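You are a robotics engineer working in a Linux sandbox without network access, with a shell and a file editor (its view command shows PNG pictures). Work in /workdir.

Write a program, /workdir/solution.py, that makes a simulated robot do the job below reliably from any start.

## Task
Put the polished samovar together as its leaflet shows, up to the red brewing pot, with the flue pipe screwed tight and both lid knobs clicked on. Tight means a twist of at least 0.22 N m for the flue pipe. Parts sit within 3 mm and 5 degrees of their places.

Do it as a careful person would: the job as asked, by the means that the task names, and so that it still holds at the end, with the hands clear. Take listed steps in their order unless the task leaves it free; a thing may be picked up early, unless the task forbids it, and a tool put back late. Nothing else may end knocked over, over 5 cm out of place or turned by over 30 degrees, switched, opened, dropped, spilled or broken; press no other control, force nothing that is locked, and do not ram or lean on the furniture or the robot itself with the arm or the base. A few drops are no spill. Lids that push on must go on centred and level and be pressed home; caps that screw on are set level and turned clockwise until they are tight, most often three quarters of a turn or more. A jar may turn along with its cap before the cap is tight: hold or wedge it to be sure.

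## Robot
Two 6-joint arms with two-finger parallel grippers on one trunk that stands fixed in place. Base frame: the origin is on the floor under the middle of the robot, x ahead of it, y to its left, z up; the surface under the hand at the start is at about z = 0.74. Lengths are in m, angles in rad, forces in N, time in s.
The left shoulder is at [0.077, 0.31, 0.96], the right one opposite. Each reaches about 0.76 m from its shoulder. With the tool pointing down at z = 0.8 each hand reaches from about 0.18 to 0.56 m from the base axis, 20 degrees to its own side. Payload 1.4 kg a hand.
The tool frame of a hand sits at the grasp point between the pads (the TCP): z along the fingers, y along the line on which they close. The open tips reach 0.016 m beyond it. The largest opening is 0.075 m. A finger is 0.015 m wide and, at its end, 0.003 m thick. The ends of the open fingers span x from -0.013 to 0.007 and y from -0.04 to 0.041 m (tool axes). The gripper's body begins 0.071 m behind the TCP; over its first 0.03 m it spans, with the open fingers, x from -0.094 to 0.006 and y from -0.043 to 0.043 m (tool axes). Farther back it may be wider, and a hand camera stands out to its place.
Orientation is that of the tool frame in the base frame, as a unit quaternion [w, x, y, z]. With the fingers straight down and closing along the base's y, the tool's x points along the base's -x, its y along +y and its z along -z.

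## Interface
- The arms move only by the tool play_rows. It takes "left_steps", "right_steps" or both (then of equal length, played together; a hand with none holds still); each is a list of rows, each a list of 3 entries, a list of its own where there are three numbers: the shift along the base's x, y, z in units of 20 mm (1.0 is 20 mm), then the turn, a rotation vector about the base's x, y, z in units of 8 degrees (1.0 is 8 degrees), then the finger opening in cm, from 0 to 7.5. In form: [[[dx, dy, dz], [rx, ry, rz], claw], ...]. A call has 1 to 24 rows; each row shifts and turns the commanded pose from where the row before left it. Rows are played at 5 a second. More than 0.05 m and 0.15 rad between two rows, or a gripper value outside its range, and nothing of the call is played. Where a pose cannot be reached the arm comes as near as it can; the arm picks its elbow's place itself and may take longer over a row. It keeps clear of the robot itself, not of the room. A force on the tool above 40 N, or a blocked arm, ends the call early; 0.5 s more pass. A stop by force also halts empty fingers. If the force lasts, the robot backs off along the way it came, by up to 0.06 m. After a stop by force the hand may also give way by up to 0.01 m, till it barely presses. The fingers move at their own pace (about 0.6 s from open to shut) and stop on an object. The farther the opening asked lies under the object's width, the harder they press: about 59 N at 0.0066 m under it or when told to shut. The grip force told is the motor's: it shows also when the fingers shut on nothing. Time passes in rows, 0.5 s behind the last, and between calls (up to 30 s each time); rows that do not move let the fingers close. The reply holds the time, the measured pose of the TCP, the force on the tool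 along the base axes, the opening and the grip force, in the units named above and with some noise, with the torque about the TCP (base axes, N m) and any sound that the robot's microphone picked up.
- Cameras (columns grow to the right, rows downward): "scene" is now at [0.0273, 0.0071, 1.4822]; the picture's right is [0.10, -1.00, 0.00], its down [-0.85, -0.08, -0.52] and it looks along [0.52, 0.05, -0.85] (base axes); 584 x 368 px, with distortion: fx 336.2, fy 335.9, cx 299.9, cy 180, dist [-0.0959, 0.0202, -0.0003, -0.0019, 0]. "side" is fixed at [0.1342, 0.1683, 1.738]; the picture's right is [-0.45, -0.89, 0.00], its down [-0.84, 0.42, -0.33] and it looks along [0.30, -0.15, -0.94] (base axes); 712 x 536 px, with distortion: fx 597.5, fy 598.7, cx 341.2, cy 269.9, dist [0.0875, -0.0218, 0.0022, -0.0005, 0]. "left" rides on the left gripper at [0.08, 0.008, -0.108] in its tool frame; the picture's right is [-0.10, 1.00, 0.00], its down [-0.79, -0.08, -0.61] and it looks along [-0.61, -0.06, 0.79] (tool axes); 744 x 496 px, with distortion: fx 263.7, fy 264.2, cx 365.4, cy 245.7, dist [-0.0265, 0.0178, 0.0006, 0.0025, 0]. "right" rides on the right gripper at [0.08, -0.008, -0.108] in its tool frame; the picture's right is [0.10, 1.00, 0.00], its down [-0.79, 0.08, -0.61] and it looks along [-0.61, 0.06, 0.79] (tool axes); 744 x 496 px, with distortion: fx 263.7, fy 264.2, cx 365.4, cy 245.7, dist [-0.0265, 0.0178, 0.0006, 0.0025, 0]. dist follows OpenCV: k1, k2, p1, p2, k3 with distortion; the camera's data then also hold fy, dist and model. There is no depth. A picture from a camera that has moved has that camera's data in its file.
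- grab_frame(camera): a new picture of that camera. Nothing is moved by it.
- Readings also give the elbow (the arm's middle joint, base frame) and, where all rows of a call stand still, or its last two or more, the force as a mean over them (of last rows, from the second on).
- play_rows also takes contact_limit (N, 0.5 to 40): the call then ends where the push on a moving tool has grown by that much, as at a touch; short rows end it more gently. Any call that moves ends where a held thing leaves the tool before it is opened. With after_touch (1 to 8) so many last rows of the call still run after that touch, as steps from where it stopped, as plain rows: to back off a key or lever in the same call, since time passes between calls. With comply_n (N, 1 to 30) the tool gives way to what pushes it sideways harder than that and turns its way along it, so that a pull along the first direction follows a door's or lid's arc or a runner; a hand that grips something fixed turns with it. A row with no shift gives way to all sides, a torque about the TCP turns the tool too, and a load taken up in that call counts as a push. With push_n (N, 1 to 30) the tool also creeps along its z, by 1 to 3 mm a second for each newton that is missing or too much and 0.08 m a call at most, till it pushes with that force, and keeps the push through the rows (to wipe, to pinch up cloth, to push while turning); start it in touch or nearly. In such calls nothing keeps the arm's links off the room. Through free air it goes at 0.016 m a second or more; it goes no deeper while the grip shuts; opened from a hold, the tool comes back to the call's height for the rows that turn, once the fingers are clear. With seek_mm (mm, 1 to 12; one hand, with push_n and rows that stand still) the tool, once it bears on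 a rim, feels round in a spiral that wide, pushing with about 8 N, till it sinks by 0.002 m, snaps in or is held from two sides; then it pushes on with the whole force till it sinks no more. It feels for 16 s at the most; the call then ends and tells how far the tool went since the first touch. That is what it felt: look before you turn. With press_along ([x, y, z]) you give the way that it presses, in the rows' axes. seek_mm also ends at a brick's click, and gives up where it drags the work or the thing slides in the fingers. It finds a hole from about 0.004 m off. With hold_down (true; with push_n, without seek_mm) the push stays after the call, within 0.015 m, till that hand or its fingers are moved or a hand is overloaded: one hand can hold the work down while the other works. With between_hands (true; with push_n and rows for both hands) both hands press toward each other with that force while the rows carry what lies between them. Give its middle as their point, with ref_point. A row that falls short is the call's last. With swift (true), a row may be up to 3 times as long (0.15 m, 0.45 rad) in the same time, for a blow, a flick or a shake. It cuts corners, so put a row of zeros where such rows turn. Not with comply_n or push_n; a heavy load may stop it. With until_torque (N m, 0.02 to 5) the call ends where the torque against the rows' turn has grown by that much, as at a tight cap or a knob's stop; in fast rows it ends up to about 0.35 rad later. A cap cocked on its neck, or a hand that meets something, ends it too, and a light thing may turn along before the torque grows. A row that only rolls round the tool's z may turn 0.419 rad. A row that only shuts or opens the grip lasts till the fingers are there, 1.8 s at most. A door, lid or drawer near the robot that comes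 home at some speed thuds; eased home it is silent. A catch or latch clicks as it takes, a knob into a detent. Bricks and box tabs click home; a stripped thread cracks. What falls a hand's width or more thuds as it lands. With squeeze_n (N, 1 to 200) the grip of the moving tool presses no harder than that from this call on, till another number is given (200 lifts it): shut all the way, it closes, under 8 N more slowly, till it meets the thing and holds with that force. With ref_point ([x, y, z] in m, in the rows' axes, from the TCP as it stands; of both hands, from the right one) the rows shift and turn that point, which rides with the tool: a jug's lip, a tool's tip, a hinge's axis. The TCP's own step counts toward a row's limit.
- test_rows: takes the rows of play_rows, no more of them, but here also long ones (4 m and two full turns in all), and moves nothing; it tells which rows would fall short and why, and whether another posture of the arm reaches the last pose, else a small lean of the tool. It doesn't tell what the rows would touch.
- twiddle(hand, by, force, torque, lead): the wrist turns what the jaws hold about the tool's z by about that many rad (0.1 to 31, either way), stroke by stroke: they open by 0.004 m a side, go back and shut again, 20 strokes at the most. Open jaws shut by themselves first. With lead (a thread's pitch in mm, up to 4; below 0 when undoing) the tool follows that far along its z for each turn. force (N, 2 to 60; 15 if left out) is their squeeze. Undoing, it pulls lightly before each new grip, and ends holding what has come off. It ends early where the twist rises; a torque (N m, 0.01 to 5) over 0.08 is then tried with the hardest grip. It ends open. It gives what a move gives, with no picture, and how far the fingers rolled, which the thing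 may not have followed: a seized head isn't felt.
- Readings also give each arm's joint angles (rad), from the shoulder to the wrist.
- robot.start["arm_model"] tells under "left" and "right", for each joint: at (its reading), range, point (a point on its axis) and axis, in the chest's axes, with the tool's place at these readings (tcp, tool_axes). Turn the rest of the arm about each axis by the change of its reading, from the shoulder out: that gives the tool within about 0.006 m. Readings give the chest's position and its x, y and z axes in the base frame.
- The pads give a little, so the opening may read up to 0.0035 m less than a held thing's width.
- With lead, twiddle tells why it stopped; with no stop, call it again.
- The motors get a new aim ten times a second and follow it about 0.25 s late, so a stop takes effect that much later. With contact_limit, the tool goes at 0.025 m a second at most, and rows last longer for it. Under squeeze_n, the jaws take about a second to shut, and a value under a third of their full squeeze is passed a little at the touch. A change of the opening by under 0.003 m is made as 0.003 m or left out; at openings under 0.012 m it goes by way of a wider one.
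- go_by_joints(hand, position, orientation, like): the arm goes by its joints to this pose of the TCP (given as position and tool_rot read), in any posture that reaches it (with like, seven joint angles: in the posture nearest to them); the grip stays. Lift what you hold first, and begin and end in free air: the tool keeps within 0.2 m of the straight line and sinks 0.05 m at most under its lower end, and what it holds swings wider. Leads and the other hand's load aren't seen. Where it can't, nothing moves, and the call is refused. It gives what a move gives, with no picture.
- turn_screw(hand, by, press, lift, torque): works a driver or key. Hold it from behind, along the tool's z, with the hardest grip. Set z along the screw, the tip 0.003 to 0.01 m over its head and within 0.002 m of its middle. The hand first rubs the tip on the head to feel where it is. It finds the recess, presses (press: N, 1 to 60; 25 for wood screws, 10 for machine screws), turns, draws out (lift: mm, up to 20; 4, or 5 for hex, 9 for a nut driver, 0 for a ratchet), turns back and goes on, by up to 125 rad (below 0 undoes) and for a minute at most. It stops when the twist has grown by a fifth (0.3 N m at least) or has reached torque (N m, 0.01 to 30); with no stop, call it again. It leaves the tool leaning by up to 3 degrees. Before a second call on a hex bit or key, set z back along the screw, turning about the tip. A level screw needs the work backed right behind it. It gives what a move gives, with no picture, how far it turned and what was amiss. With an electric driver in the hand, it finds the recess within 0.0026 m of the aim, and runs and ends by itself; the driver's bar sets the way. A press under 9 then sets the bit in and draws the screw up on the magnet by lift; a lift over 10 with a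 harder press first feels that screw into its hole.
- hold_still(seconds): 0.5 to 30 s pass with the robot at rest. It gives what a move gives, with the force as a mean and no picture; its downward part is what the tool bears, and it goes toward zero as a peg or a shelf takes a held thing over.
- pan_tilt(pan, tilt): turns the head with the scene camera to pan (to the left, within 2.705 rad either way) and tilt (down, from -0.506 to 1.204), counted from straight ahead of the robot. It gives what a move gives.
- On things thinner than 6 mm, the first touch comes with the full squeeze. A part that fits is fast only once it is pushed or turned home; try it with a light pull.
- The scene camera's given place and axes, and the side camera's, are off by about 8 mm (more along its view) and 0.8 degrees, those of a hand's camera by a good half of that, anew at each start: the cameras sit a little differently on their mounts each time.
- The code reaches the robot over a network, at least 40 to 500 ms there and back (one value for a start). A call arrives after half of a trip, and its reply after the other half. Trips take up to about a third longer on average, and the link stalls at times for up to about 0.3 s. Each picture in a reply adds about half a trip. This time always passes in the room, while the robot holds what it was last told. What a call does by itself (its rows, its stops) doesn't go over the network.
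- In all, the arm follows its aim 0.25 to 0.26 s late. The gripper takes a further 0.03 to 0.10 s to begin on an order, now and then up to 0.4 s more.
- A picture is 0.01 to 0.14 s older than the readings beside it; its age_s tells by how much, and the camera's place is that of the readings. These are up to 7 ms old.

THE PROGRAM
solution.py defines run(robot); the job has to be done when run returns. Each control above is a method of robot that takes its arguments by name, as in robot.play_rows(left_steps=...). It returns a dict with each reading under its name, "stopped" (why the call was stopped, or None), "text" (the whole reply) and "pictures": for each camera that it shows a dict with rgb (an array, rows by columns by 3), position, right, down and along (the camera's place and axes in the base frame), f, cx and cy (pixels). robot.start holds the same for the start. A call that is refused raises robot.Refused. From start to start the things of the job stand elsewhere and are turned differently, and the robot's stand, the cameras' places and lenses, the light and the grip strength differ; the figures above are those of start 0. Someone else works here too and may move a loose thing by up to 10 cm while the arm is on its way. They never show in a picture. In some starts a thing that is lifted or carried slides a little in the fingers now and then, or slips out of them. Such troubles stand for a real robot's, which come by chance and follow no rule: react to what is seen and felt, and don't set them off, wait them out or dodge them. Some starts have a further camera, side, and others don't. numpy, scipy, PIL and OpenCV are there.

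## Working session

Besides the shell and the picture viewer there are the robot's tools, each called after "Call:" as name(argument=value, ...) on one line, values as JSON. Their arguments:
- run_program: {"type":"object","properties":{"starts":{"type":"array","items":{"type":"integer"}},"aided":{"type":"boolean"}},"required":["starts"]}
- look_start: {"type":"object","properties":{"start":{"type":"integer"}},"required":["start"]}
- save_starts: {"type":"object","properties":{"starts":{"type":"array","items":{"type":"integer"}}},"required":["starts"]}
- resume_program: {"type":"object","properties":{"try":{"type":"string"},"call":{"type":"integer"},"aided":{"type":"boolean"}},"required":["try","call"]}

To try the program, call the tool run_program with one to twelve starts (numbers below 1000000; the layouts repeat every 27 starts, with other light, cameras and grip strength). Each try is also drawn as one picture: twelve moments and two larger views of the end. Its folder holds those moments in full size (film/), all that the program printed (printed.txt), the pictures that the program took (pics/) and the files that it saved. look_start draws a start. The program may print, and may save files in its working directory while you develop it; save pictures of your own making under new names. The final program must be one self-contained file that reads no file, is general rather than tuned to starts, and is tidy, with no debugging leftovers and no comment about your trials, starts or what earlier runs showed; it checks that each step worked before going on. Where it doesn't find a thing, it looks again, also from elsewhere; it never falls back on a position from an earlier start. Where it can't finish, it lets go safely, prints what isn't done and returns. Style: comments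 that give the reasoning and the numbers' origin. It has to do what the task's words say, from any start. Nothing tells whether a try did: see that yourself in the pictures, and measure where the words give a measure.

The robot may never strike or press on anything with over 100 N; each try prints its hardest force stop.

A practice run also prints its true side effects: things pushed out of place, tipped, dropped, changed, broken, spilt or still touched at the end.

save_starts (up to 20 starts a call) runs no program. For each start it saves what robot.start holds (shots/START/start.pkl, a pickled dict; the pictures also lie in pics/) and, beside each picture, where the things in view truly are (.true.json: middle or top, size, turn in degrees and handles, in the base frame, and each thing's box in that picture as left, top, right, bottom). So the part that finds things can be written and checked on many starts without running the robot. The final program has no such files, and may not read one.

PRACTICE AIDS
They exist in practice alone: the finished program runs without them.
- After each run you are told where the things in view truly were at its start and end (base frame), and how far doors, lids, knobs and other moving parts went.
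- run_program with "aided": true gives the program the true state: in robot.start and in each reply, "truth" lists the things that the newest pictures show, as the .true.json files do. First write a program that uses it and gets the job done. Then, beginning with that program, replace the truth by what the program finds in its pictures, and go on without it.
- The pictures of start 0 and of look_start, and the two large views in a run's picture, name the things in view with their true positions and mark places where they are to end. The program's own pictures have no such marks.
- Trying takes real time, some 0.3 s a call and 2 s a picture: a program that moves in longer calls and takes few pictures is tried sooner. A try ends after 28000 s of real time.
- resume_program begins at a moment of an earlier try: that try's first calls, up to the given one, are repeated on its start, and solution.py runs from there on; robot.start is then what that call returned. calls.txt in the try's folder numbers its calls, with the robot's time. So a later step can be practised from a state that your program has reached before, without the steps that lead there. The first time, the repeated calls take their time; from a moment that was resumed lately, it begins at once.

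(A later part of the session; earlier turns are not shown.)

Call:
run_program(starts=[1,2,4,5,6,7,8,9,10,11,12,13], aided=true)

```text
start 1: the program crashed; ended at 0 s after 0 calls; force stops 0; side effects: none; picture: runs/013_start1/film.png
truly, at the start (base frame, m): samovar foot middle [0.461, 0.005, 0.776], turned -21.0 degrees; vent ring middle [0.341, 0.15, 0.752], turned 63.0 degrees; samovar urn middle [0.334, 0.301, 0.796], turned -93.0 degrees; tap key middle [0.357, -0.394, 0.767], turned 20.0 degrees; samovar handle middle [0.533, -0.199, 0.757], turned -92.0 degrees; samovar handle middle [0.531, -0.259, 0.757], turned -92.0 degrees; samovar lid middle [0.365, -0.159, 0.753], turned -92.0 degrees; samovar crown middle [0.231, -0.134, 0.754], turned -60.0 degrees; red brewing pot middle [0.285, -0.331, 0.769], turned -87.0 degrees; brewing pot lid middle [0.446, -0.343, 0.754], turned 114.0 degrees; flue pipe middle [0.283, 0.024, 0.757], turned -166.0 degrees; lid knob middle [0.464, 0.161, 0.749], turned 129.0 degrees; lid knob middle [0.444, -0.285, 0.749], turned -92.0 degrees; polishing holder middle [0.533, -0.199, 0.753], turned -92.0 degrees
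truly, at the end (base frame, m): samovar foot middle [0.461, 0.005, 0.776], turned -21.0 degrees; vent ring middle [0.341, 0.15, 0.752], turned 63.0 degrees; samovar urn middle [0.334, 0.301, 0.796], turned -93.0 degrees; tap key middle [0.357, -0.394, 0.767], turned 20.0 degrees; samovar handle middle [0.533, -0.199, 0.757], turned -92.0 degrees; samovar handle middle [0.531, -0.259, 0.757], turned -92.0 degrees; samovar lid middle [0.365, -0.159, 0.753], turned -92.0 degrees; samovar crown middle [0.231, -0.134, 0.754], turned -60.0 degrees; red brewing pot middle [0.285, -0.331, 0.769], turned -87.0 degrees; brewing pot lid middle [0.446, -0.343, 0.754], turned 114.0 degrees; flue pipe middle [0.283, 0.024, 0.757], turned -166.0 degrees; lid knob middle [0.464, 0.161, 0.749], turned 129.0 degrees; lid knob middle [0.444, -0.285, 0.749], turned -92.0 degrees; polishing holder middle [0.533, -0.199, 0.753], turned -92.0 degrees
Traceback (most recent call last):
  File "solution.py", line 1896, in run
    for a in h.arms: h.park(a)
                     ~~~~~~^^^
  File "solution.py", line 1419, in park
    arm.follow(Space(arm).way_to(parked), 35 * MM)
               ~~~~~~~~~~~~~~~~~^^^^^^^^
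  File "solution.py", line 1824, in g
    if after: after(r,*a,**k)
              ~~~~~^^^^^^^^^^
  File "solution.py", line 1845, in <lambda>
    hook(Space,'way_to',lambda r,s,g:log('  way',s.arm.side[0],len(r),g))
                                     ~~~^^^^^^^^^^^^^^^^^^^^^^^^^^^^^^^^
  File "solution.py", line 1795, in log
    def log(*a): print(f"[{D['call']} {D['t']:.0f}s]",*a,file=LOG,flush=True)
                 ~~~~~^^^^^^^^^^^^^^^^^^^^^^^^^^^^^^^^^^^^^^^^^^^^^^^^^^^^^^^
TypeError: print() got an unexpected keyword argument 'file'

start 2: the program crashed; ended at 0 s after 0 calls; force stops 0; side effects: none; picture: runs/013_start2/film.png
truly, at the start (base frame, m): samovar foot middle [0.458, 0.075, 0.776], turned -159.0 degrees; vent ring middle [0.616, 0.136, 0.752], turned 127.0 degrees; samovar urn middle [0.415, 0.338, 0.796], turned -75.0 degrees; tap key middle [0.666, 0.05, 0.767], turned 163.0 degrees; samovar handle middle [0.628, -0.144, 0.757], turned -97.0 degrees; samovar handle middle [0.62, -0.203, 0.757], turned -97.0 degrees; samovar lid middle [0.494, -0.148, 0.753], turned -92.0 degrees; samovar crown middle [0.311, -0.011, 0.754], turned -118.0 degrees; red brewing pot middle [0.344, -0.146, 0.769], turned -59.0 degrees; brewing pot lid middle [0.41, -0.255, 0.754], turned 90.0 degrees; flue pipe middle [0.626, 0.308, 0.757], turned -10.0 degrees; lid knob middle [0.606, 0.035, 0.749], turned -149.0 degrees; lid knob middle [0.336, 0.179, 0.749], turned -113.0 degrees; polishing holder middle [0.628, -0.143, 0.753], turned -97.0 degrees
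truly, at the end (base frame, m): samovar foot middle [0.458, 0.075, 0.776], turned -159.0 degrees; vent ring middle [0.616, 0.136, 0.752], turned 127.0 degrees; samovar urn middle [0.415, 0.338, 0.796], turned -75.0 degrees; tap key middle [0.666, 0.05, 0.767], turned 163.0 degrees; samovar handle middle [0.628, -0.144, 0.757], turned -97.0 degrees; samovar handle middle [0.62, -0.203, 0.757], turned -97.0 degrees; samovar lid middle [0.494, -0.148, 0.753], turned -92.0 degrees; samovar crown middle [0.311, -0.011, 0.754], turned -118.0 degrees; red brewing pot middle [0.344, -0.146, 0.769], turned -59.0 degrees; brewing pot lid middle [0.41, -0.255, 0.754], turned 90.0 degrees; flue pipe middle [0.626, 0.308, 0.757], turned -10.0 degrees; lid knob middle [0.606, 0.035, 0.749], turned -149.0 degrees; lid knob middle [0.336, 0.179, 0.749], turned -113.0 degrees; polishing holder middle [0.628, -0.143, 0.753], turned -97.0 degrees
Traceback (most recent call last):
  File "solution.py", line 1896, in run
    for a in h.arms: h.park(a)
                     ~~~~~~^^^
  File "solution.py", line 1419, in park
    arm.follow(Space(arm).way_to(parked), 35 * MM)
               ~~~~~~~~~~~~~~~~~^^^^^^^^
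  File "solution.py", line 1824, in g
    if after: after(r,*a,**k)
              ~~~~~^^^^^^^^^^
  File "solution.py", line 1845, in <lambda>
    hook(Space,'way_to',lambda r,s,g:log('  way',s.arm.side[0],len(r),g))
                                     ~~~^^^^^^^^^^^^^^^^^^^^^^^^^^^^^^^^
  File "solution.py", line 1795, in log
    def log(*a): print(f"[{D['call']} {D['t']:.0f}s]",*a,file=LOG,flush=True)
                 ~~~~~^^^^^^^^^^^^^^^^^^^^^^^^^^^^^^^^^^^^^^^^^^^^^^^^^^^^^^^
TypeError: print() got an unexpected keyword argument 'file'

start 4: the program crashed; ended at 0 s after 0 calls; force stops 0; side effects: none; picture: runs/013_start4/film.png
truly, at the start (base frame, m): samovar foot middle [0.453, -0.009, 0.776], turned -92.0 degrees; vent ring middle [0.312, -0.005, 0.752], turned 21.0 degrees; samovar urn middle [0.45, 0.284, 0.796], turned -156.0 degrees; tap key middle [0.555, 0.013, 0.767], turned -128.0 degrees; samovar handle middle [0.565, -0.223, 0.757], turned -93.0 degrees; samovar handle middle [0.562, -0.283, 0.757], turned -93.0 degrees; samovar lid middle [0.427, -0.156, 0.753], turned -80.0 degrees; samovar crown middle [0.295, -0.094, 0.754], turned 77.0 degrees; red brewing pot middle [0.268, -0.258, 0.769], turned 138.0 degrees; brewing pot lid middle [0.477, -0.323, 0.754], turned -145.0 degrees; flue pipe middle [0.442, 0.105, 0.757], turned 3.0 degrees; lid knob middle [0.281, 0.181, 0.749], turned -43.0 degrees; lid knob middle [0.606, -0.053, 0.749], turned -31.0 degrees; polishing holder middle [0.565, -0.222, 0.753], turned -93.0 degrees
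truly, at the end (base frame, m): samovar foot middle [0.453, -0.009, 0.776], turned -92.0 degrees; vent ring middle [0.312, -0.005, 0.752], turned 21.0 degrees; samovar urn middle [0.45, 0.284, 0.796], turned -156.0 degrees; tap key middle [0.555, 0.013, 0.767], turned -128.0 degrees; samovar handle middle [0.565, -0.223, 0.757], turned -93.0 degrees; samovar handle middle [0.562, -0.283, 0.757], turned -93.0 degrees; samovar lid middle [0.427, -0.156, 0.753], turned -80.0 degrees; samovar crown middle [0.295, -0.094, 0.754], turned 77.0 degrees; red brewing pot middle [0.268, -0.258, 0.769], turned 138.0 degrees; brewing pot lid middle [0.477, -0.323, 0.754], turned -145.0 degrees; flue pipe middle [0.442, 0.105, 0.757], turned 3.0 degrees; lid knob middle [0.281, 0.181, 0.749], turned -43.0 degrees; lid knob middle [0.606, -0.053, 0.749], turned -31.0 degrees; polishing holder middle [0.565, -0.222, 0.753], turned -93.0 degrees
Traceback (most recent call last):
  File "solution.py", line 1896, in run
    for a in h.arms: h.park(a)
                     ~~~~~~^^^
  File "solution.py", line 1419, in park
    arm.follow(Space(arm).way_to(parked), 35 * MM)
               ~~~~~~~~~~~~~~~~~^^^^^^^^
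  File "solution.py", line 1824, in g
    if after: after(r,*a,**k)
              ~~~~~^^^^^^^^^^
  File "solution.py", line 1845, in <lambda>
    hook(Space,'way_to',lambda r,s,g:log('  way',s.arm.side[0],len(r),g))
                                     ~~~^^^^^^^^^^^^^^^^^^^^^^^^^^^^^^^^
  File "solution.py", line 1795, in log
    def log(*a): print(f"[{D['call']} {D['t']:.0f}s]",*a,file=LOG,flush=True)
                 ~~~~~^^^^^^^^^^^^^^^^^^^^^^^^^^^^^^^^^^^^^^^^^^^^^^^^^^^^^^^
TypeError: print() got an unexpected keyword argument 'file'

start 5: the program crashed; ended at 0 s after 0 calls; force stops 0; side effects: none; picture: runs/013_start5/film.png
truly, at the start (base frame, m): samovar foot middle [0.52, 0.092, 0.776], turned 119.0 degrees; vent ring middle [0.32, 0.18, 0.752], turned -90.0 degrees; samovar urn middle [0.51, 0.322, 0.796], turned -173.0 degrees; tap key middle [0.296, -0.103, 0.767], turned 49.0 degrees; samovar handle middle [0.575, -0.14, 0.757], turned -73.0 degrees; samovar handle middle [0.593, -0.197, 0.757], turned -73.0 degrees; samovar lid middle [0.401, -0.135, 0.753], turned -85.0 degrees; samovar crown middle [0.288, 0.008, 0.754], turned 120.0 degrees; red brewing pot middle [0.318, -0.274, 0.769], turned -156.0 degrees; brewing pot lid middle [0.498, -0.288, 0.754], turned 102.0 degrees; flue pipe middle [0.355, 0.113, 0.757], turned 168.0 degrees; lid knob middle [0.258, 0.223, 0.749], turned -98.0 degrees; lid knob middle [0.462, -0.034, 0.749], turned 49.0 degrees; polishing holder middle [0.575, -0.139, 0.753], turned -73.0 degrees
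truly, at the end (base frame, m): samovar foot middle [0.52, 0.092, 0.776], turned 119.0 degrees; vent ring middle [0.32, 0.18, 0.752], turned -90.0 degrees; samovar urn middle [0.51, 0.322, 0.796], turned -173.0 degrees; tap key middle [0.296, -0.103, 0.767], turned 49.0 degrees; samovar handle middle [0.575, -0.14, 0.757], turned -73.0 degrees; samovar handle middle [0.593, -0.197, 0.757], turned -73.0 degrees; samovar lid middle [0.401, -0.135, 0.753], turned -85.0 degrees; samovar crown middle [0.288, 0.008, 0.754], turned 120.0 degrees; red brewing pot middle [0.318, -0.274, 0.769], turned -156.0 degrees; brewing pot lid middle [0.498, -0.288, 0.754], turned 102.0 degrees; flue pipe middle [0.355, 0.113, 0.757], turned 168.0 degrees; lid knob middle [0.258, 0.223, 0.749], turned -98.0 degrees; lid knob middle [0.462, -0.034, 0.749], turned 49.0 degrees; polishing holder middle [0.575, -0.139, 0.753], turned -73.0 degrees
Traceback (most recent call last):
  File "solution.py", line 1896, in run
    for a in h.arms: h.park(a)
                     ~~~~~~^^^
  File "solution.py", line 1419, in park
    arm.follow(Space(arm).way_to(parked), 35 * MM)
               ~~~~~~~~~~~~~~~~~^^^^^^^^
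  File "solution.py", line 1824, in g
    if after: after(r,*a,**k)
              ~~~~~^^^^^^^^^^
  File "solution.py", line 1845, in <lambda>
    hook(Space,'way_to',lambda r,s,g:log('  way',s.arm.side[0],len(r),g))
                                     ~~~^^^^^^^^^^^^^^^^^^^^^^^^^^^^^^^^
  File "solution.py", line 1795, in log
    def log(*a): print(f"[{D['call']} {D['t']:.0f}s]",*a,file=LOG,flush=True)
                 ~~~~~^^^^^^^^^^^^^^^^^^^^^^^^^^^^^^^^^^^^^^^^^^^^^^^^^^^^^^^
TypeError: print() got an unexpected keyword argument 'file'

start 6: the program crashed; ended at 0 s after 0 calls; force stops 0; side effects: none; picture: runs/013_start6/film.png
truly, at the start (base frame, m): samovar foot middle [0.448, 0.219, 0.776], turned 81.0 degrees; vent ring middle [0.587, 0.187, 0.752], turned -126.0 degrees; samovar urn middle [0.439, 0.539, 0.796], turned -174.0 degrees; tap key middle [0.563, -0.18, 0.767], turned -175.0 degrees; samovar handle middle [0.59, -0.017, 0.757], turned -91.0 degrees; samovar handle middle [0.589, -0.077, 0.757], turned -91.0 degrees; samovar lid middle [0.467, 0.064, 0.753], turned -92.0 degrees; samovar crown middle [0.346, -0.002, 0.754], turned 85.0 degrees; red brewing pot middle [0.442, -0.123, 0.769], turned -120.0 degrees; brewing pot lid middle [0.694, -0.109, 0.754], turned -134.0 degrees; flue pipe middle [0.611, 0.367, 0.757], turned -140.0 degrees; lid knob middle [0.374, 0.099, 0.749], turned -141.0 degrees; lid knob middle [0.437, 0.325, 0.749], turned 109.0 degrees; large gear middle [0.365, 0.805, 0.764], turned -90.0 degrees; gear cover middle [0.475, 0.77, 0.754], turned -90.0 degrees
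truly, at the end (base frame, m): samovar foot middle [0.448, 0.219, 0.776], turned 81.0 degrees; vent ring middle [0.587, 0.187, 0.752], turned -126.0 degrees; samovar urn middle [0.439, 0.539, 0.796], turned -174.0 degrees; tap key middle [0.563, -0.18, 0.767], turned -175.0 degrees; samovar handle middle [0.59, -0.017, 0.757], turned -91.0 degrees; samovar handle middle [0.589, -0.077, 0.757], turned -91.0 degrees; samovar lid middle [0.467, 0.064, 0.753], turned -92.0 degrees; samovar crown middle [0.346, -0.002, 0.754], turned 85.0 degrees; red brewing pot middle [0.442, -0.123, 0.769], turned -120.0 degrees; brewing pot lid middle [0.694, -0.109, 0.754], turned -134.0 degrees; flue pipe middle [0.611, 0.367, 0.757], turned -140.0 degrees; lid knob middle [0.374, 0.099, 0.749], turned -141.0 degrees; lid knob middle [0.437, 0.325, 0.749], turned 109.0 degrees; large gear middle [0.365, 0.805, 0.764], turned -90.0 degrees; gear cover middle [0.475, 0.77, 0.754], turned -90.0 degrees
Traceback (most recent call last):
  File "solution.py", line 1896, in run
    for a in h.arms: h.park(a)
                     ~~~~~~^^^
  File "solution.py", line 1419, in park
    arm.follow(Space(arm).way_to(parked), 35 * MM)
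               ~~~~~~~~~~~~~~~~~^^^^^^^^
  File "solution.py", line 1824, in g
    if after: after(r,*a,**k)
              ~~~~~^^^^^^^^^^
  File "solution.py", line 1845, in <lambda>
    hook(Space,'way_to',lambda r,s,g:log('  way',s.arm.side[0],len(r),g))
                                     ~~~^^^^^^^^^^^^^^^^^^^^^^^^^^^^^^^^
  File "solution.py", line 1795, in log
    def log(*a): print(f"[{D['call']} {D['t']:.0f}s]",*a,file=LOG,flush=True)
                 ~~~~~^^^^^^^^^^^^^^^^^^^^^^^^^^^^^^^^^^^^^^^^^^^^^^^^^^^^^^^
TypeError: print() got an unexpected keyword argument 'file'

start 7: the program crashed; ended at 0 s after 0 calls; force stops 0; side effects: none; picture: runs/013_start7/film.png
truly, at the start (base frame, m): samovar foot middle [0.498, 0.124, 0.776], turned 86.0 degrees; vent ring middle [0.583, 0.382, 0.752], turned 4.0 degrees; samovar urn middle [0.424, 0.389, 0.796], turned -9.0 degrees; tap key middle [0.296, 0.202, 0.767], turned 127.0 degrees; samovar handle middle [0.579, -0.059, 0.757], turned -92.0 degrees; samovar handle middle [0.577, -0.119, 0.757], turned -92.0 degrees; samovar lid middle [0.44, -0.015, 0.753], turned -90.0 degrees; samovar crown middle [0.321, 0.029, 0.754], turned -126.0 degrees; red brewing pot middle [0.394, -0.137, 0.769], turned 0.0 degrees; brewing pot lid middle [0.283, -0.228, 0.754], turned 140.0 degrees; flue pipe middle [0.61, 0.29, 0.757], turned 74.0 degrees; lid knob middle [0.359, 0.115, 0.749], turned 24.0 degrees; lid knob middle [0.323, -0.044, 0.749], turned -18.0 degrees; large gear middle [0.315, 0.755, 0.764], turned -90.0 degrees; gear cover middle [0.425, 0.72, 0.754], turned -90.0 degrees; paddle beater middle [0.555, 0.65, 0.809], turned -90.0 degrees
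truly, at the end (base frame, m): samovar foot middle [0.498, 0.124, 0.776], turned 86.0 degrees; vent ring middle [0.583, 0.382, 0.752], turned 4.0 degrees; samovar urn middle [0.424, 0.389, 0.796], turned -9.0 degrees; tap key middle [0.296, 0.202, 0.767], turned 127.0 degrees; samovar handle middle [0.579, -0.059, 0.757], turned -92.0 degrees; samovar handle middle [0.577, -0.119, 0.757], turned -92.0 degrees; samovar lid middle [0.44, -0.015, 0.753], turned -90.0 degrees; samovar crown middle [0.321, 0.029, 0.754], turned -126.0 degrees; red brewing pot middle [0.394, -0.137, 0.769], turned 0.0 degrees; brewing pot lid middle [0.283, -0.228, 0.754], turned 140.0 degrees; flue pipe middle [0.61, 0.29, 0.757], turned 74.0 degrees; lid knob middle [0.359, 0.115, 0.749], turned 24.0 degrees; lid knob middle [0.323, -0.044, 0.749], turned -18.0 degrees; large gear middle [0.315, 0.755, 0.764], turned -90.0 degrees; gear cover middle [0.425, 0.72, 0.754], turned -90.0 degrees; paddle beater middle [0.555, 0.65, 0.809], turned -90.0 degrees
Traceback (most recent call last):
  File "solution.py", line 1896, in run
    for a in h.arms: h.park(a)
                     ~~~~~~^^^
  File "solution.py", line 1419, in park
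    arm.follow(Space(arm).way_to(parked), 35 * MM)
               ~~~~~~~~~~~~~~~~~^^^^^^^^
  File "solution.py", line 1824, in g
    if after: after(r,*a,**k)
              ~~~~~^^^^^^^^^^
  File "solution.py", line 1845, in <lambda>
    hook(Space,'way_to',lambda r,s,g:log('  way',s.arm.side[0],len(r),g))
                                     ~~~^^^^^^^^^^^^^^^^^^^^^^^^^^^^^^^^
  File "solution.py", line 1795, in log
    def log(*a): print(f"[{D['call']} {D['t']:.0f}s]",*a,file=LOG,flush=True)
                 ~~~~~^^^^^^^^^^^^^^^^^^^^^^^^^^^^^^^^^^^^^^^^^^^^^^^^^^^^^^^
TypeError: print() got an unexpected keyword argument 'file'

start 8: the program crashed; ended at 0 s after 0 calls; force stops 0; side effects: none; picture: runs/013_start8/film.png
truly, at the start (base frame, m): samovar foot middle [0.487, 0.033, 0.776], turned -98.0 degrees; vent ring middle [0.321, 0.168, 0.752], turned -15.0 degrees; samovar urn middle [0.513, 0.348, 0.796], turned 21.0 degrees; tap key middle [0.511, -0.319, 0.767], turned -130.0 degrees; samovar handle middle [0.591, -0.179, 0.757], turned -66.0 degrees; samovar handle middle [0.615, -0.234, 0.757], turned -66.0 degrees; samovar lid middle [0.44, -0.115, 0.753], turned -90.0 degrees; samovar crown middle [0.302, -0.162, 0.754], turned -135.0 degrees; red brewing pot middle [0.297, -0.299, 0.769], turned 170.0 degrees; brewing pot lid middle [0.442, -0.279, 0.754], turned 53.0 degrees; flue pipe middle [0.321, 0.307, 0.757], turned -67.0 degrees; lid knob middle [0.556, 0.192, 0.749], turned -125.0 degrees; lid knob middle [0.466, 0.158, 0.749], turned -24.0 degrees; polishing holder middle [0.591, -0.179, 0.753], turned -66.0 degrees
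truly, at the end (base frame, m): samovar foot middle [0.487, 0.033, 0.776], turned -98.0 degrees; vent ring middle [0.321, 0.168, 0.752], turned -15.0 degrees; samovar urn middle [0.513, 0.348, 0.796], turned 21.0 degrees; tap key middle [0.511, -0.319, 0.767], turned -130.0 degrees; samovar handle middle [0.591, -0.179, 0.757], turned -66.0 degrees; samovar handle middle [0.615, -0.234, 0.757], turned -66.0 degrees; samovar lid middle [0.44, -0.115, 0.753], turned -90.0 degrees; samovar crown middle [0.302, -0.162, 0.754], turned -135.0 degrees; red brewing pot middle [0.297, -0.299, 0.769], turned 170.0 degrees; brewing pot lid middle [0.442, -0.279, 0.754], turned 53.0 degrees; flue pipe middle [0.321, 0.307, 0.757], turned -67.0 degrees; lid knob middle [0.556, 0.192, 0.749], turned -125.0 degrees; lid knob middle [0.466, 0.158, 0.749], turned -24.0 degrees; polishing holder middle [0.591, -0.179, 0.753], turned -66.0 degrees
Traceback (most recent call last):
  File "solution.py", line 1896, in run
    for a in h.arms: h.park(a)
                     ~~~~~~^^^
  File "solution.py", line 1419, in park
    arm.follow(Space(arm).way_to(parked), 35 * MM)
               ~~~~~~~~~~~~~~~~~^^^^^^^^
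  File "solution.py", line 1824, in g
    if after: after(r,*a,**k)
              ~~~~~^^^^^^^^^^
  File "solution.py", line 1845, in <lambda>
    hook(Space,'way_to',lambda r,s,g:log('  way',s.arm.side[0],len(r),g))
                                     ~~~^^^^^^^^^^^^^^^^^^^^^^^^^^^^^^^^
  File "solution.py", line 1795, in log
    def log(*a): print(f"[{D['call']} {D['t']:.0f}s]",*a,file=LOG,flush=True)
                 ~~~~~^^^^^^^^^^^^^^^^^^^^^^^^^^^^^^^^^^^^^^^^^^^^^^^^^^^^^^^
TypeError: print() got an unexpected keyword argument 'file'

start 9: the program crashed; ended at 0 s after 0 calls; force stops 0; side effects: none; picture: runs/013_start9/film.png
truly, at the start (base frame, m): samovar foot middle [0.474, 0.072, 0.776], turned -106.0 degrees; vent ring middle [0.334, 0.075, 0.752], turned 43.0 degrees; samovar urn middle [0.461, 0.378, 0.796], turned 165.0 degrees; tap key middle [0.602, -0.265, 0.767], turned -17.0 degrees; samovar handle middle [0.65, -0.122, 0.757], turned -70.0 degrees; samovar handle middle [0.671, -0.178, 0.757], turned -70.0 degrees; samovar lid middle [0.482, -0.094, 0.753], turned -77.0 degrees; samovar crown middle [0.338, -0.078, 0.754], turned 152.0 degrees; red brewing pot middle [0.388, -0.282, 0.769], turned -107.0 degrees; brewing pot lid middle [0.495, -0.33, 0.754], turned 50.0 degrees; flue pipe middle [0.633, 0.113, 0.757], turned 48.0 degrees; lid knob middle [0.375, -0.168, 0.749], turned -143.0 degrees; lid knob middle [0.486, 0.207, 0.749], turned -22.0 degrees; polishing holder middle [0.65, -0.121, 0.753], turned -70.0 degrees
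truly, at the end (base frame, m): samovar foot middle [0.474, 0.072, 0.776], turned -106.0 degrees; vent ring middle [0.334, 0.075, 0.752], turned 43.0 degrees; samovar urn middle [0.461, 0.378, 0.796], turned 165.0 degrees; tap key middle [0.602, -0.265, 0.767], turned -17.0 degrees; samovar handle middle [0.65, -0.122, 0.757], turned -70.0 degrees; samovar handle middle [0.671, -0.178, 0.757], turned -70.0 degrees; samovar lid middle [0.482, -0.094, 0.753], turned -77.0 degrees; samovar crown middle [0.338, -0.078, 0.754], turned 152.0 degrees; red brewing pot middle [0.388, -0.282, 0.769], turned -107.0 degrees; brewing pot lid middle [0.495, -0.33, 0.754], turned 50.0 degrees; flue pipe middle [0.633, 0.113, 0.757], turned 48.0 degrees; lid knob middle [0.375, -0.168, 0.749], turned -143.0 degrees; lid knob middle [0.486, 0.207, 0.749], turned -22.0 degrees; polishing holder middle [0.65, -0.121, 0.753], turned -70.0 degrees
Traceback (most recent call last):
  File "solution.py", line 1896, in run
    for a in h.arms: h.park(a)
                     ~~~~~~^^^
  File "solution.py", line 1419, in park
    arm.follow(Space(arm).way_to(parked), 35 * MM)
               ~~~~~~~~~~~~~~~~~^^^^^^^^
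  File "solution.py", line 1824, in g
    if after: after(r,*a,**k)
              ~~~~~^^^^^^^^^^
  File "solution.py", line 1845, in <lambda>
    hook(Space,'way_to',lambda r,s,g:log('  way',s.arm.side[0],len(r),g))
                                     ~~~^^^^^^^^^^^^^^^^^^^^^^^^^^^^^^^^
  File "solution.py", line 1795, in log
    def log(*a): print(f"[{D['call']} {D['t']:.0f}s]",*a,file=LOG,flush=True)
                 ~~~~~^^^^^^^^^^^^^^^^^^^^^^^^^^^^^^^^^^^^^^^^^^^^^^^^^^^^^^^
TypeError: print() got an unexpected keyword argument 'file'

start 10: the program crashed; ended at 0 s after 0 calls; force stops 0; side effects: none; picture: runs/013_start10/film.png
truly, at the start (base frame, m): samovar foot middle [0.588, 0.143, 0.776], turned -67.0 degrees; vent ring middle [0.366, 0.234, 0.752], turned -14.0 degrees; samovar urn middle [0.446, 0.464, 0.796], turned 159.0 degrees; tap key middle [0.525, -0.148, 0.767], turned -155.0 degrees; samovar handle middle [0.659, -0.078, 0.757], turned -88.0 degrees; samovar handle middle [0.661, -0.138, 0.757], turned -88.0 degrees; samovar lid middle [0.49, -0.023, 0.753], turned -91.0 degrees; samovar crown middle [0.316, -0.026, 0.754], turned -10.0 degrees; red brewing pot middle [0.363, -0.157, 0.769], turned -1.0 degrees; brewing pot lid middle [0.434, 0.097, 0.754], turned -92.0 degrees; flue pipe middle [0.622, 0.33, 0.757], turned -83.0 degrees; lid knob middle [0.337, 0.082, 0.749], turned -89.0 degrees; lid knob middle [0.436, 0.21, 0.749], turned 21.0 degrees
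truly, at the end (base frame, m): samovar foot middle [0.588, 0.143, 0.776], turned -67.0 degrees; vent ring middle [0.366, 0.234, 0.752], turned -14.0 degrees; samovar urn middle [0.446, 0.464, 0.796], turned 159.0 degrees; tap key middle [0.525, -0.148, 0.767], turned -155.0 degrees; samovar handle middle [0.659, -0.078, 0.757], turned -88.0 degrees; samovar handle middle [0.661, -0.138, 0.757], turned -88.0 degrees; samovar lid middle [0.49, -0.023, 0.753], turned -91.0 degrees; samovar crown middle [0.316, -0.026, 0.754], turned -10.0 degrees; red brewing pot middle [0.363, -0.157, 0.769], turned -1.0 degrees; brewing pot lid middle [0.434, 0.097, 0.754], turned -92.0 degrees; flue pipe middle [0.622, 0.33, 0.757], turned -83.0 degrees; lid knob middle [0.337, 0.082, 0.749], turned -89.0 degrees; lid knob middle [0.436, 0.21, 0.749], turned 21.0 degrees
Traceback (most recent call last):
  File "solution.py", line 1896, in run
    for a in h.arms: h.park(a)
                     ~~~~~~^^^
  File "solution.py", line 1419, in park
    arm.follow(Space(arm).way_to(parked), 35 * MM)
               ~~~~~~~~~~~~~~~~~^^^^^^^^
  File "solution.py", line 1824, in g
    if after: after(r,*a,**k)
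              ~~~~~^^^^^^^^^^
  File "solution.py", line 1845, in <lambda>
    hook(Space,'way_to',lambda r,s,g:log('  way',s.arm.side[0],len(r),g))
                                     ~~~^^^^^^^^^^^^^^^^^^^^^^^^^^^^^^^^
  File "solution.py", line 1795, in log
    def log(*a): print(f"[{D['call']} {D['t']:.0f}s]",*a,file=LOG,flush=True)
                 ~~~~~^^^^^^^^^^^^^^^^^^^^^^^^^^^^^^^^^^^^^^^^^^^^^^^^^^^^^^^
TypeError: print() got an unexpected keyword argument 'file'

start 11: the program crashed; ended at 0 s after 0 calls; force stops 0; side effects: none; picture: runs/013_start11/film.png
truly, at the start (base frame, m): samovar foot middle [0.468, 0.195, 0.776], turned 44.0 degrees; vent ring middle [0.621, 0.105, 0.752], turned -8.0 degrees; samovar urn middle [0.529, 0.435, 0.796], turned -163.0 degrees; tap key middle [0.657, 0.037, 0.767], turned -49.0 degrees; samovar handle middle [0.623, -0.1, 0.757], turned -82.0 degrees; samovar handle middle [0.632, -0.16, 0.757], turned -82.0 degrees; samovar lid middle [0.49, -0.147, 0.753], turned -90.0 degrees; samovar crown middle [0.323, 0.208, 0.754], turned -38.0 degrees; red brewing pot middle [0.366, -0.17, 0.769], turned 88.0 degrees; brewing pot lid middle [0.381, 0.022, 0.754], turned 49.0 degrees; flue pipe middle [0.633, 0.227, 0.757], turned 50.0 degrees; lid knob middle [0.529, 0.083, 0.749], turned 118.0 degrees; lid knob middle [0.32, 0.044, 0.749], turned -41.0 degrees
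truly, at the end (base frame, m): samovar foot middle [0.468, 0.195, 0.776], turned 44.0 degrees; vent ring middle [0.621, 0.105, 0.752], turned -8.0 degrees; samovar urn middle [0.529, 0.435, 0.796], turned -163.0 degrees; tap key middle [0.657, 0.037, 0.767], turned -49.0 degrees; samovar handle middle [0.623, -0.1, 0.757], turned -82.0 degrees; samovar handle middle [0.632, -0.16, 0.757], turned -82.0 degrees; samovar lid middle [0.49, -0.147, 0.753], turned -90.0 degrees; samovar crown middle [0.323, 0.208, 0.754], turned -38.0 degrees; red brewing pot middle [0.366, -0.17, 0.769], turned 88.0 degrees; brewing pot lid middle [0.381, 0.022, 0.754], turned 49.0 degrees; flue pipe middle [0.633, 0.227, 0.757], turned 50.0 degrees; lid knob middle [0.529, 0.083, 0.749], turned 118.0 degrees; lid knob middle [0.32, 0.044, 0.749], turned -41.0 degrees
Traceback (most recent call last):
  File "solution.py", line 1896, in run
    for a in h.arms: h.park(a)
                     ~~~~~~^^^
  File "solution.py", line 1419, in park
    arm.follow(Space(arm).way_to(parked), 35 * MM)
               ~~~~~~~~~~~~~~~~~^^^^^^^^
  File "solution.py", line 1824, in g
    if after: after(r,*a,**k)
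              ~~~~~^^^^^^^^^^
  File "solution.py", line 1845, in <lambda>
    hook(Space,'way_to',lambda r,s,g:log('  way',s.arm.side[0],len(r),g))
                                     ~~~^^^^^^^^^^^^^^^^^^^^^^^^^^^^^^^^
  File "solution.py", line 1795, in log
    def log(*a): print(f"[{D['call']} {D['t']:.0f}s]",*a,file=LOG,flush=True)
                 ~~~~~^^^^^^^^^^^^^^^^^^^^^^^^^^^^^^^^^^^^^^^^^^^^^^^^^^^^^^^
TypeError: print() got an unexpected keyword argument 'file'

start 12: the program crashed; ended at 0 s after 0 calls; force stops 0; side effects: none; picture: runs/013_start12/film.png
truly, at the start (base frame, m): samovar foot middle [0.486, 0.072, 0.776], turned -177.0 degrees; vent ring middle [0.336, 0.263, 0.752], turned -146.0 degrees; samovar urn middle [0.561, 0.271, 0.796], turned -111.0 degrees; tap key middle [0.621, -0.154, 0.767], turned -3.0 degrees; samovar handle middle [0.542, -0.291, 0.757], turned -87.0 degrees; samovar handle middle [0.545, -0.351, 0.757], turned -87.0 degrees; samovar lid middle [0.478, -0.094, 0.753], turned -115.0 degrees; samovar crown middle [0.347, -0.045, 0.754], turned -80.0 degrees; red brewing pot middle [0.343, -0.188, 0.769], turned -86.0 degrees; brewing pot lid middle [0.606, -0.087, 0.754], turned -145.0 degrees; flue pipe middle [0.601, 0.066, 0.757], turned 83.0 degrees; lid knob middle [0.297, 0.14, 0.749], turned -160.0 degrees; lid knob middle [0.337, 0.195, 0.749], turned 99.0 degrees; polishing holder middle [0.542, -0.29, 0.753], turned -87.0 degrees
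truly, at the end (base frame, m): samovar foot middle [0.486, 0.072, 0.776], turned -177.0 degrees; vent ring middle [0.336, 0.263, 0.752], turned -146.0 degrees; samovar urn middle [0.561, 0.271, 0.796], turned -111.0 degrees; tap key middle [0.621, -0.154, 0.767], turned -3.0 degrees; samovar handle middle [0.542, -0.291, 0.757], turned -87.0 degrees; samovar handle middle [0.545, -0.351, 0.757], turned -87.0 degrees; samovar lid middle [0.478, -0.094, 0.753], turned -115.0 degrees; samovar crown middle [0.347, -0.045, 0.754], turned -80.0 degrees; red brewing pot middle [0.343, -0.188, 0.769], turned -86.0 degrees; brewing pot lid middle [0.606, -0.087, 0.754], turned -145.0 degrees; flue pipe middle [0.601, 0.066, 0.757], turned 83.0 degrees; lid knob middle [0.297, 0.14, 0.749], turned -160.0 degrees; lid knob middle [0.337, 0.195, 0.749], turned 99.0 degrees; polishing holder middle [0.542, -0.29, 0.753], turned -87.0 degrees
Traceback (most recent call last):
  File "solution.py", line 1896, in run
    for a in h.arms: h.park(a)
                     ~~~~~~^^^
  File "solution.py", line 1419, in park
    arm.follow(Space(arm).way_to(parked), 35 * MM)
               ~~~~~~~~~~~~~~~~~^^^^^^^^
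  File "solution.py", line 1824, in g
    if after: after(r,*a,**k)
              ~~~~~^^^^^^^^^^
  File "solution.py", line 1845, in <lambda>
    hook(Space,'way_to',lambda r,s,g:log('  way',s.arm.side[0],len(r),g))
                                     ~~~^^^^^^^^^^^^^^^^^^^^^^^^^^^^^^^^
  File "solution.py", line 1795, in log
    def log(*a): print(f"[{D['call']} {D['t']:.0f}s]",*a,file=LOG,flush=True)
                 ~~~~~^^^^^^^^^^^^^^^^^^^^^^^^^^^^^^^^^^^^^^^^^^^^^^^^^^^^^^^
TypeError: print() got an unexpected keyword argument 'file'

start 13: the program crashed; ended at 0 s after 0 calls; force stops 0; side effects: none; picture: runs/013_start13/film.png
truly, at the start (base frame, m): samovar foot middle [0.455, 0.041, 0.776], turned -31.0 degrees; vent ring middle [0.334, 0.179, 0.752], turned -144.0 degrees; samovar urn middle [0.524, 0.298, 0.796], turned -60.0 degrees; tap key middle [0.656, -0.108, 0.767], turned 102.0 degrees; samovar handle middle [0.577, -0.226, 0.757], turned -86.0 degrees; samovar handle middle [0.581, -0.286, 0.757], turned -86.0 degrees; samovar lid middle [0.413, -0.167, 0.753], turned -103.0 degrees; samovar crown middle [0.364, -0.35, 0.754], turned -13.0 degrees; red brewing pot middle [0.589, -0.382, 0.769], turned -7.0 degrees; brewing pot lid middle [0.62, -0.048, 0.754], turned -85.0 degrees; flue pipe middle [0.619, 0.063, 0.757], turned -19.0 degrees; lid knob middle [0.309, -0.206, 0.749], turned 11.0 degrees; lid knob middle [0.34, 0.07, 0.749], turned 147.0 degrees; polishing holder middle [0.576, -0.225, 0.753], turned -86.0 degrees
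truly, at the end (base frame, m): samovar foot middle [0.455, 0.041, 0.776], turned -31.0 degrees; vent ring middle [0.334, 0.179, 0.752], turned -144.0 degrees; samovar urn middle [0.524, 0.298, 0.796], turned -60.0 degrees; tap key middle [0.656, -0.108, 0.767], turned 102.0 degrees; samovar handle middle [0.577, -0.226, 0.757], turned -86.0 degrees; samovar handle middle [0.581, -0.286, 0.757], turned -86.0 degrees; samovar lid middle [0.413, -0.167, 0.753], turned -103.0 degrees; samovar crown middle [0.364, -0.35, 0.754], turned -13.0 degrees; red brewing pot middle [0.589, -0.382, 0.769], turned -7.0 degrees; brewing pot lid middle [0.62, -0.048, 0.754], turned -85.0 degrees; flue pipe middle [0.619, 0.063, 0.757], turned -19.0 degrees; lid knob middle [0.309, -0.206, 0.749], turned 11.0 degrees; lid knob middle [0.34, 0.07, 0.749], turned 147.0 degrees; polishing holder middle [0.576, -0.225, 0.753], turned -86.0 degrees
Traceback (most recent call last):
  File "solution.py", line 1896, in run
    for a in h.arms: h.park(a)
                     ~~~~~~^^^
  File "solution.py", line 1419, in park
    arm.follow(Space(arm).way_to(parked), 35 * MM)
               ~~~~~~~~~~~~~~~~~^^^^^^^^
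  File "solution.py", line 1824, in g
    if after: after(r,*a,**k)
              ~~~~~^^^^^^^^^^
  File "solution.py", line 1845, in <lambda>
    hook(Space,'way_to',lambda r,s,g:log('  way',s.arm.side[0],len(r),g))
                                     ~~~^^^^^^^^^^^^^^^^^^^^^^^^^^^^^^^^
  File "solution.py", line 1795, in log
    def log(*a): print(f"[{D['call']} {D['t']:.0f}s]",*a,file=LOG,flush=True)
                 ~~~~~^^^^^^^^^^^^^^^^^^^^^^^^^^^^^^^^^^^^^^^^^^^^^^^^^^^^^^^
TypeError: print() got an unexpected keyword argument 'file'
```

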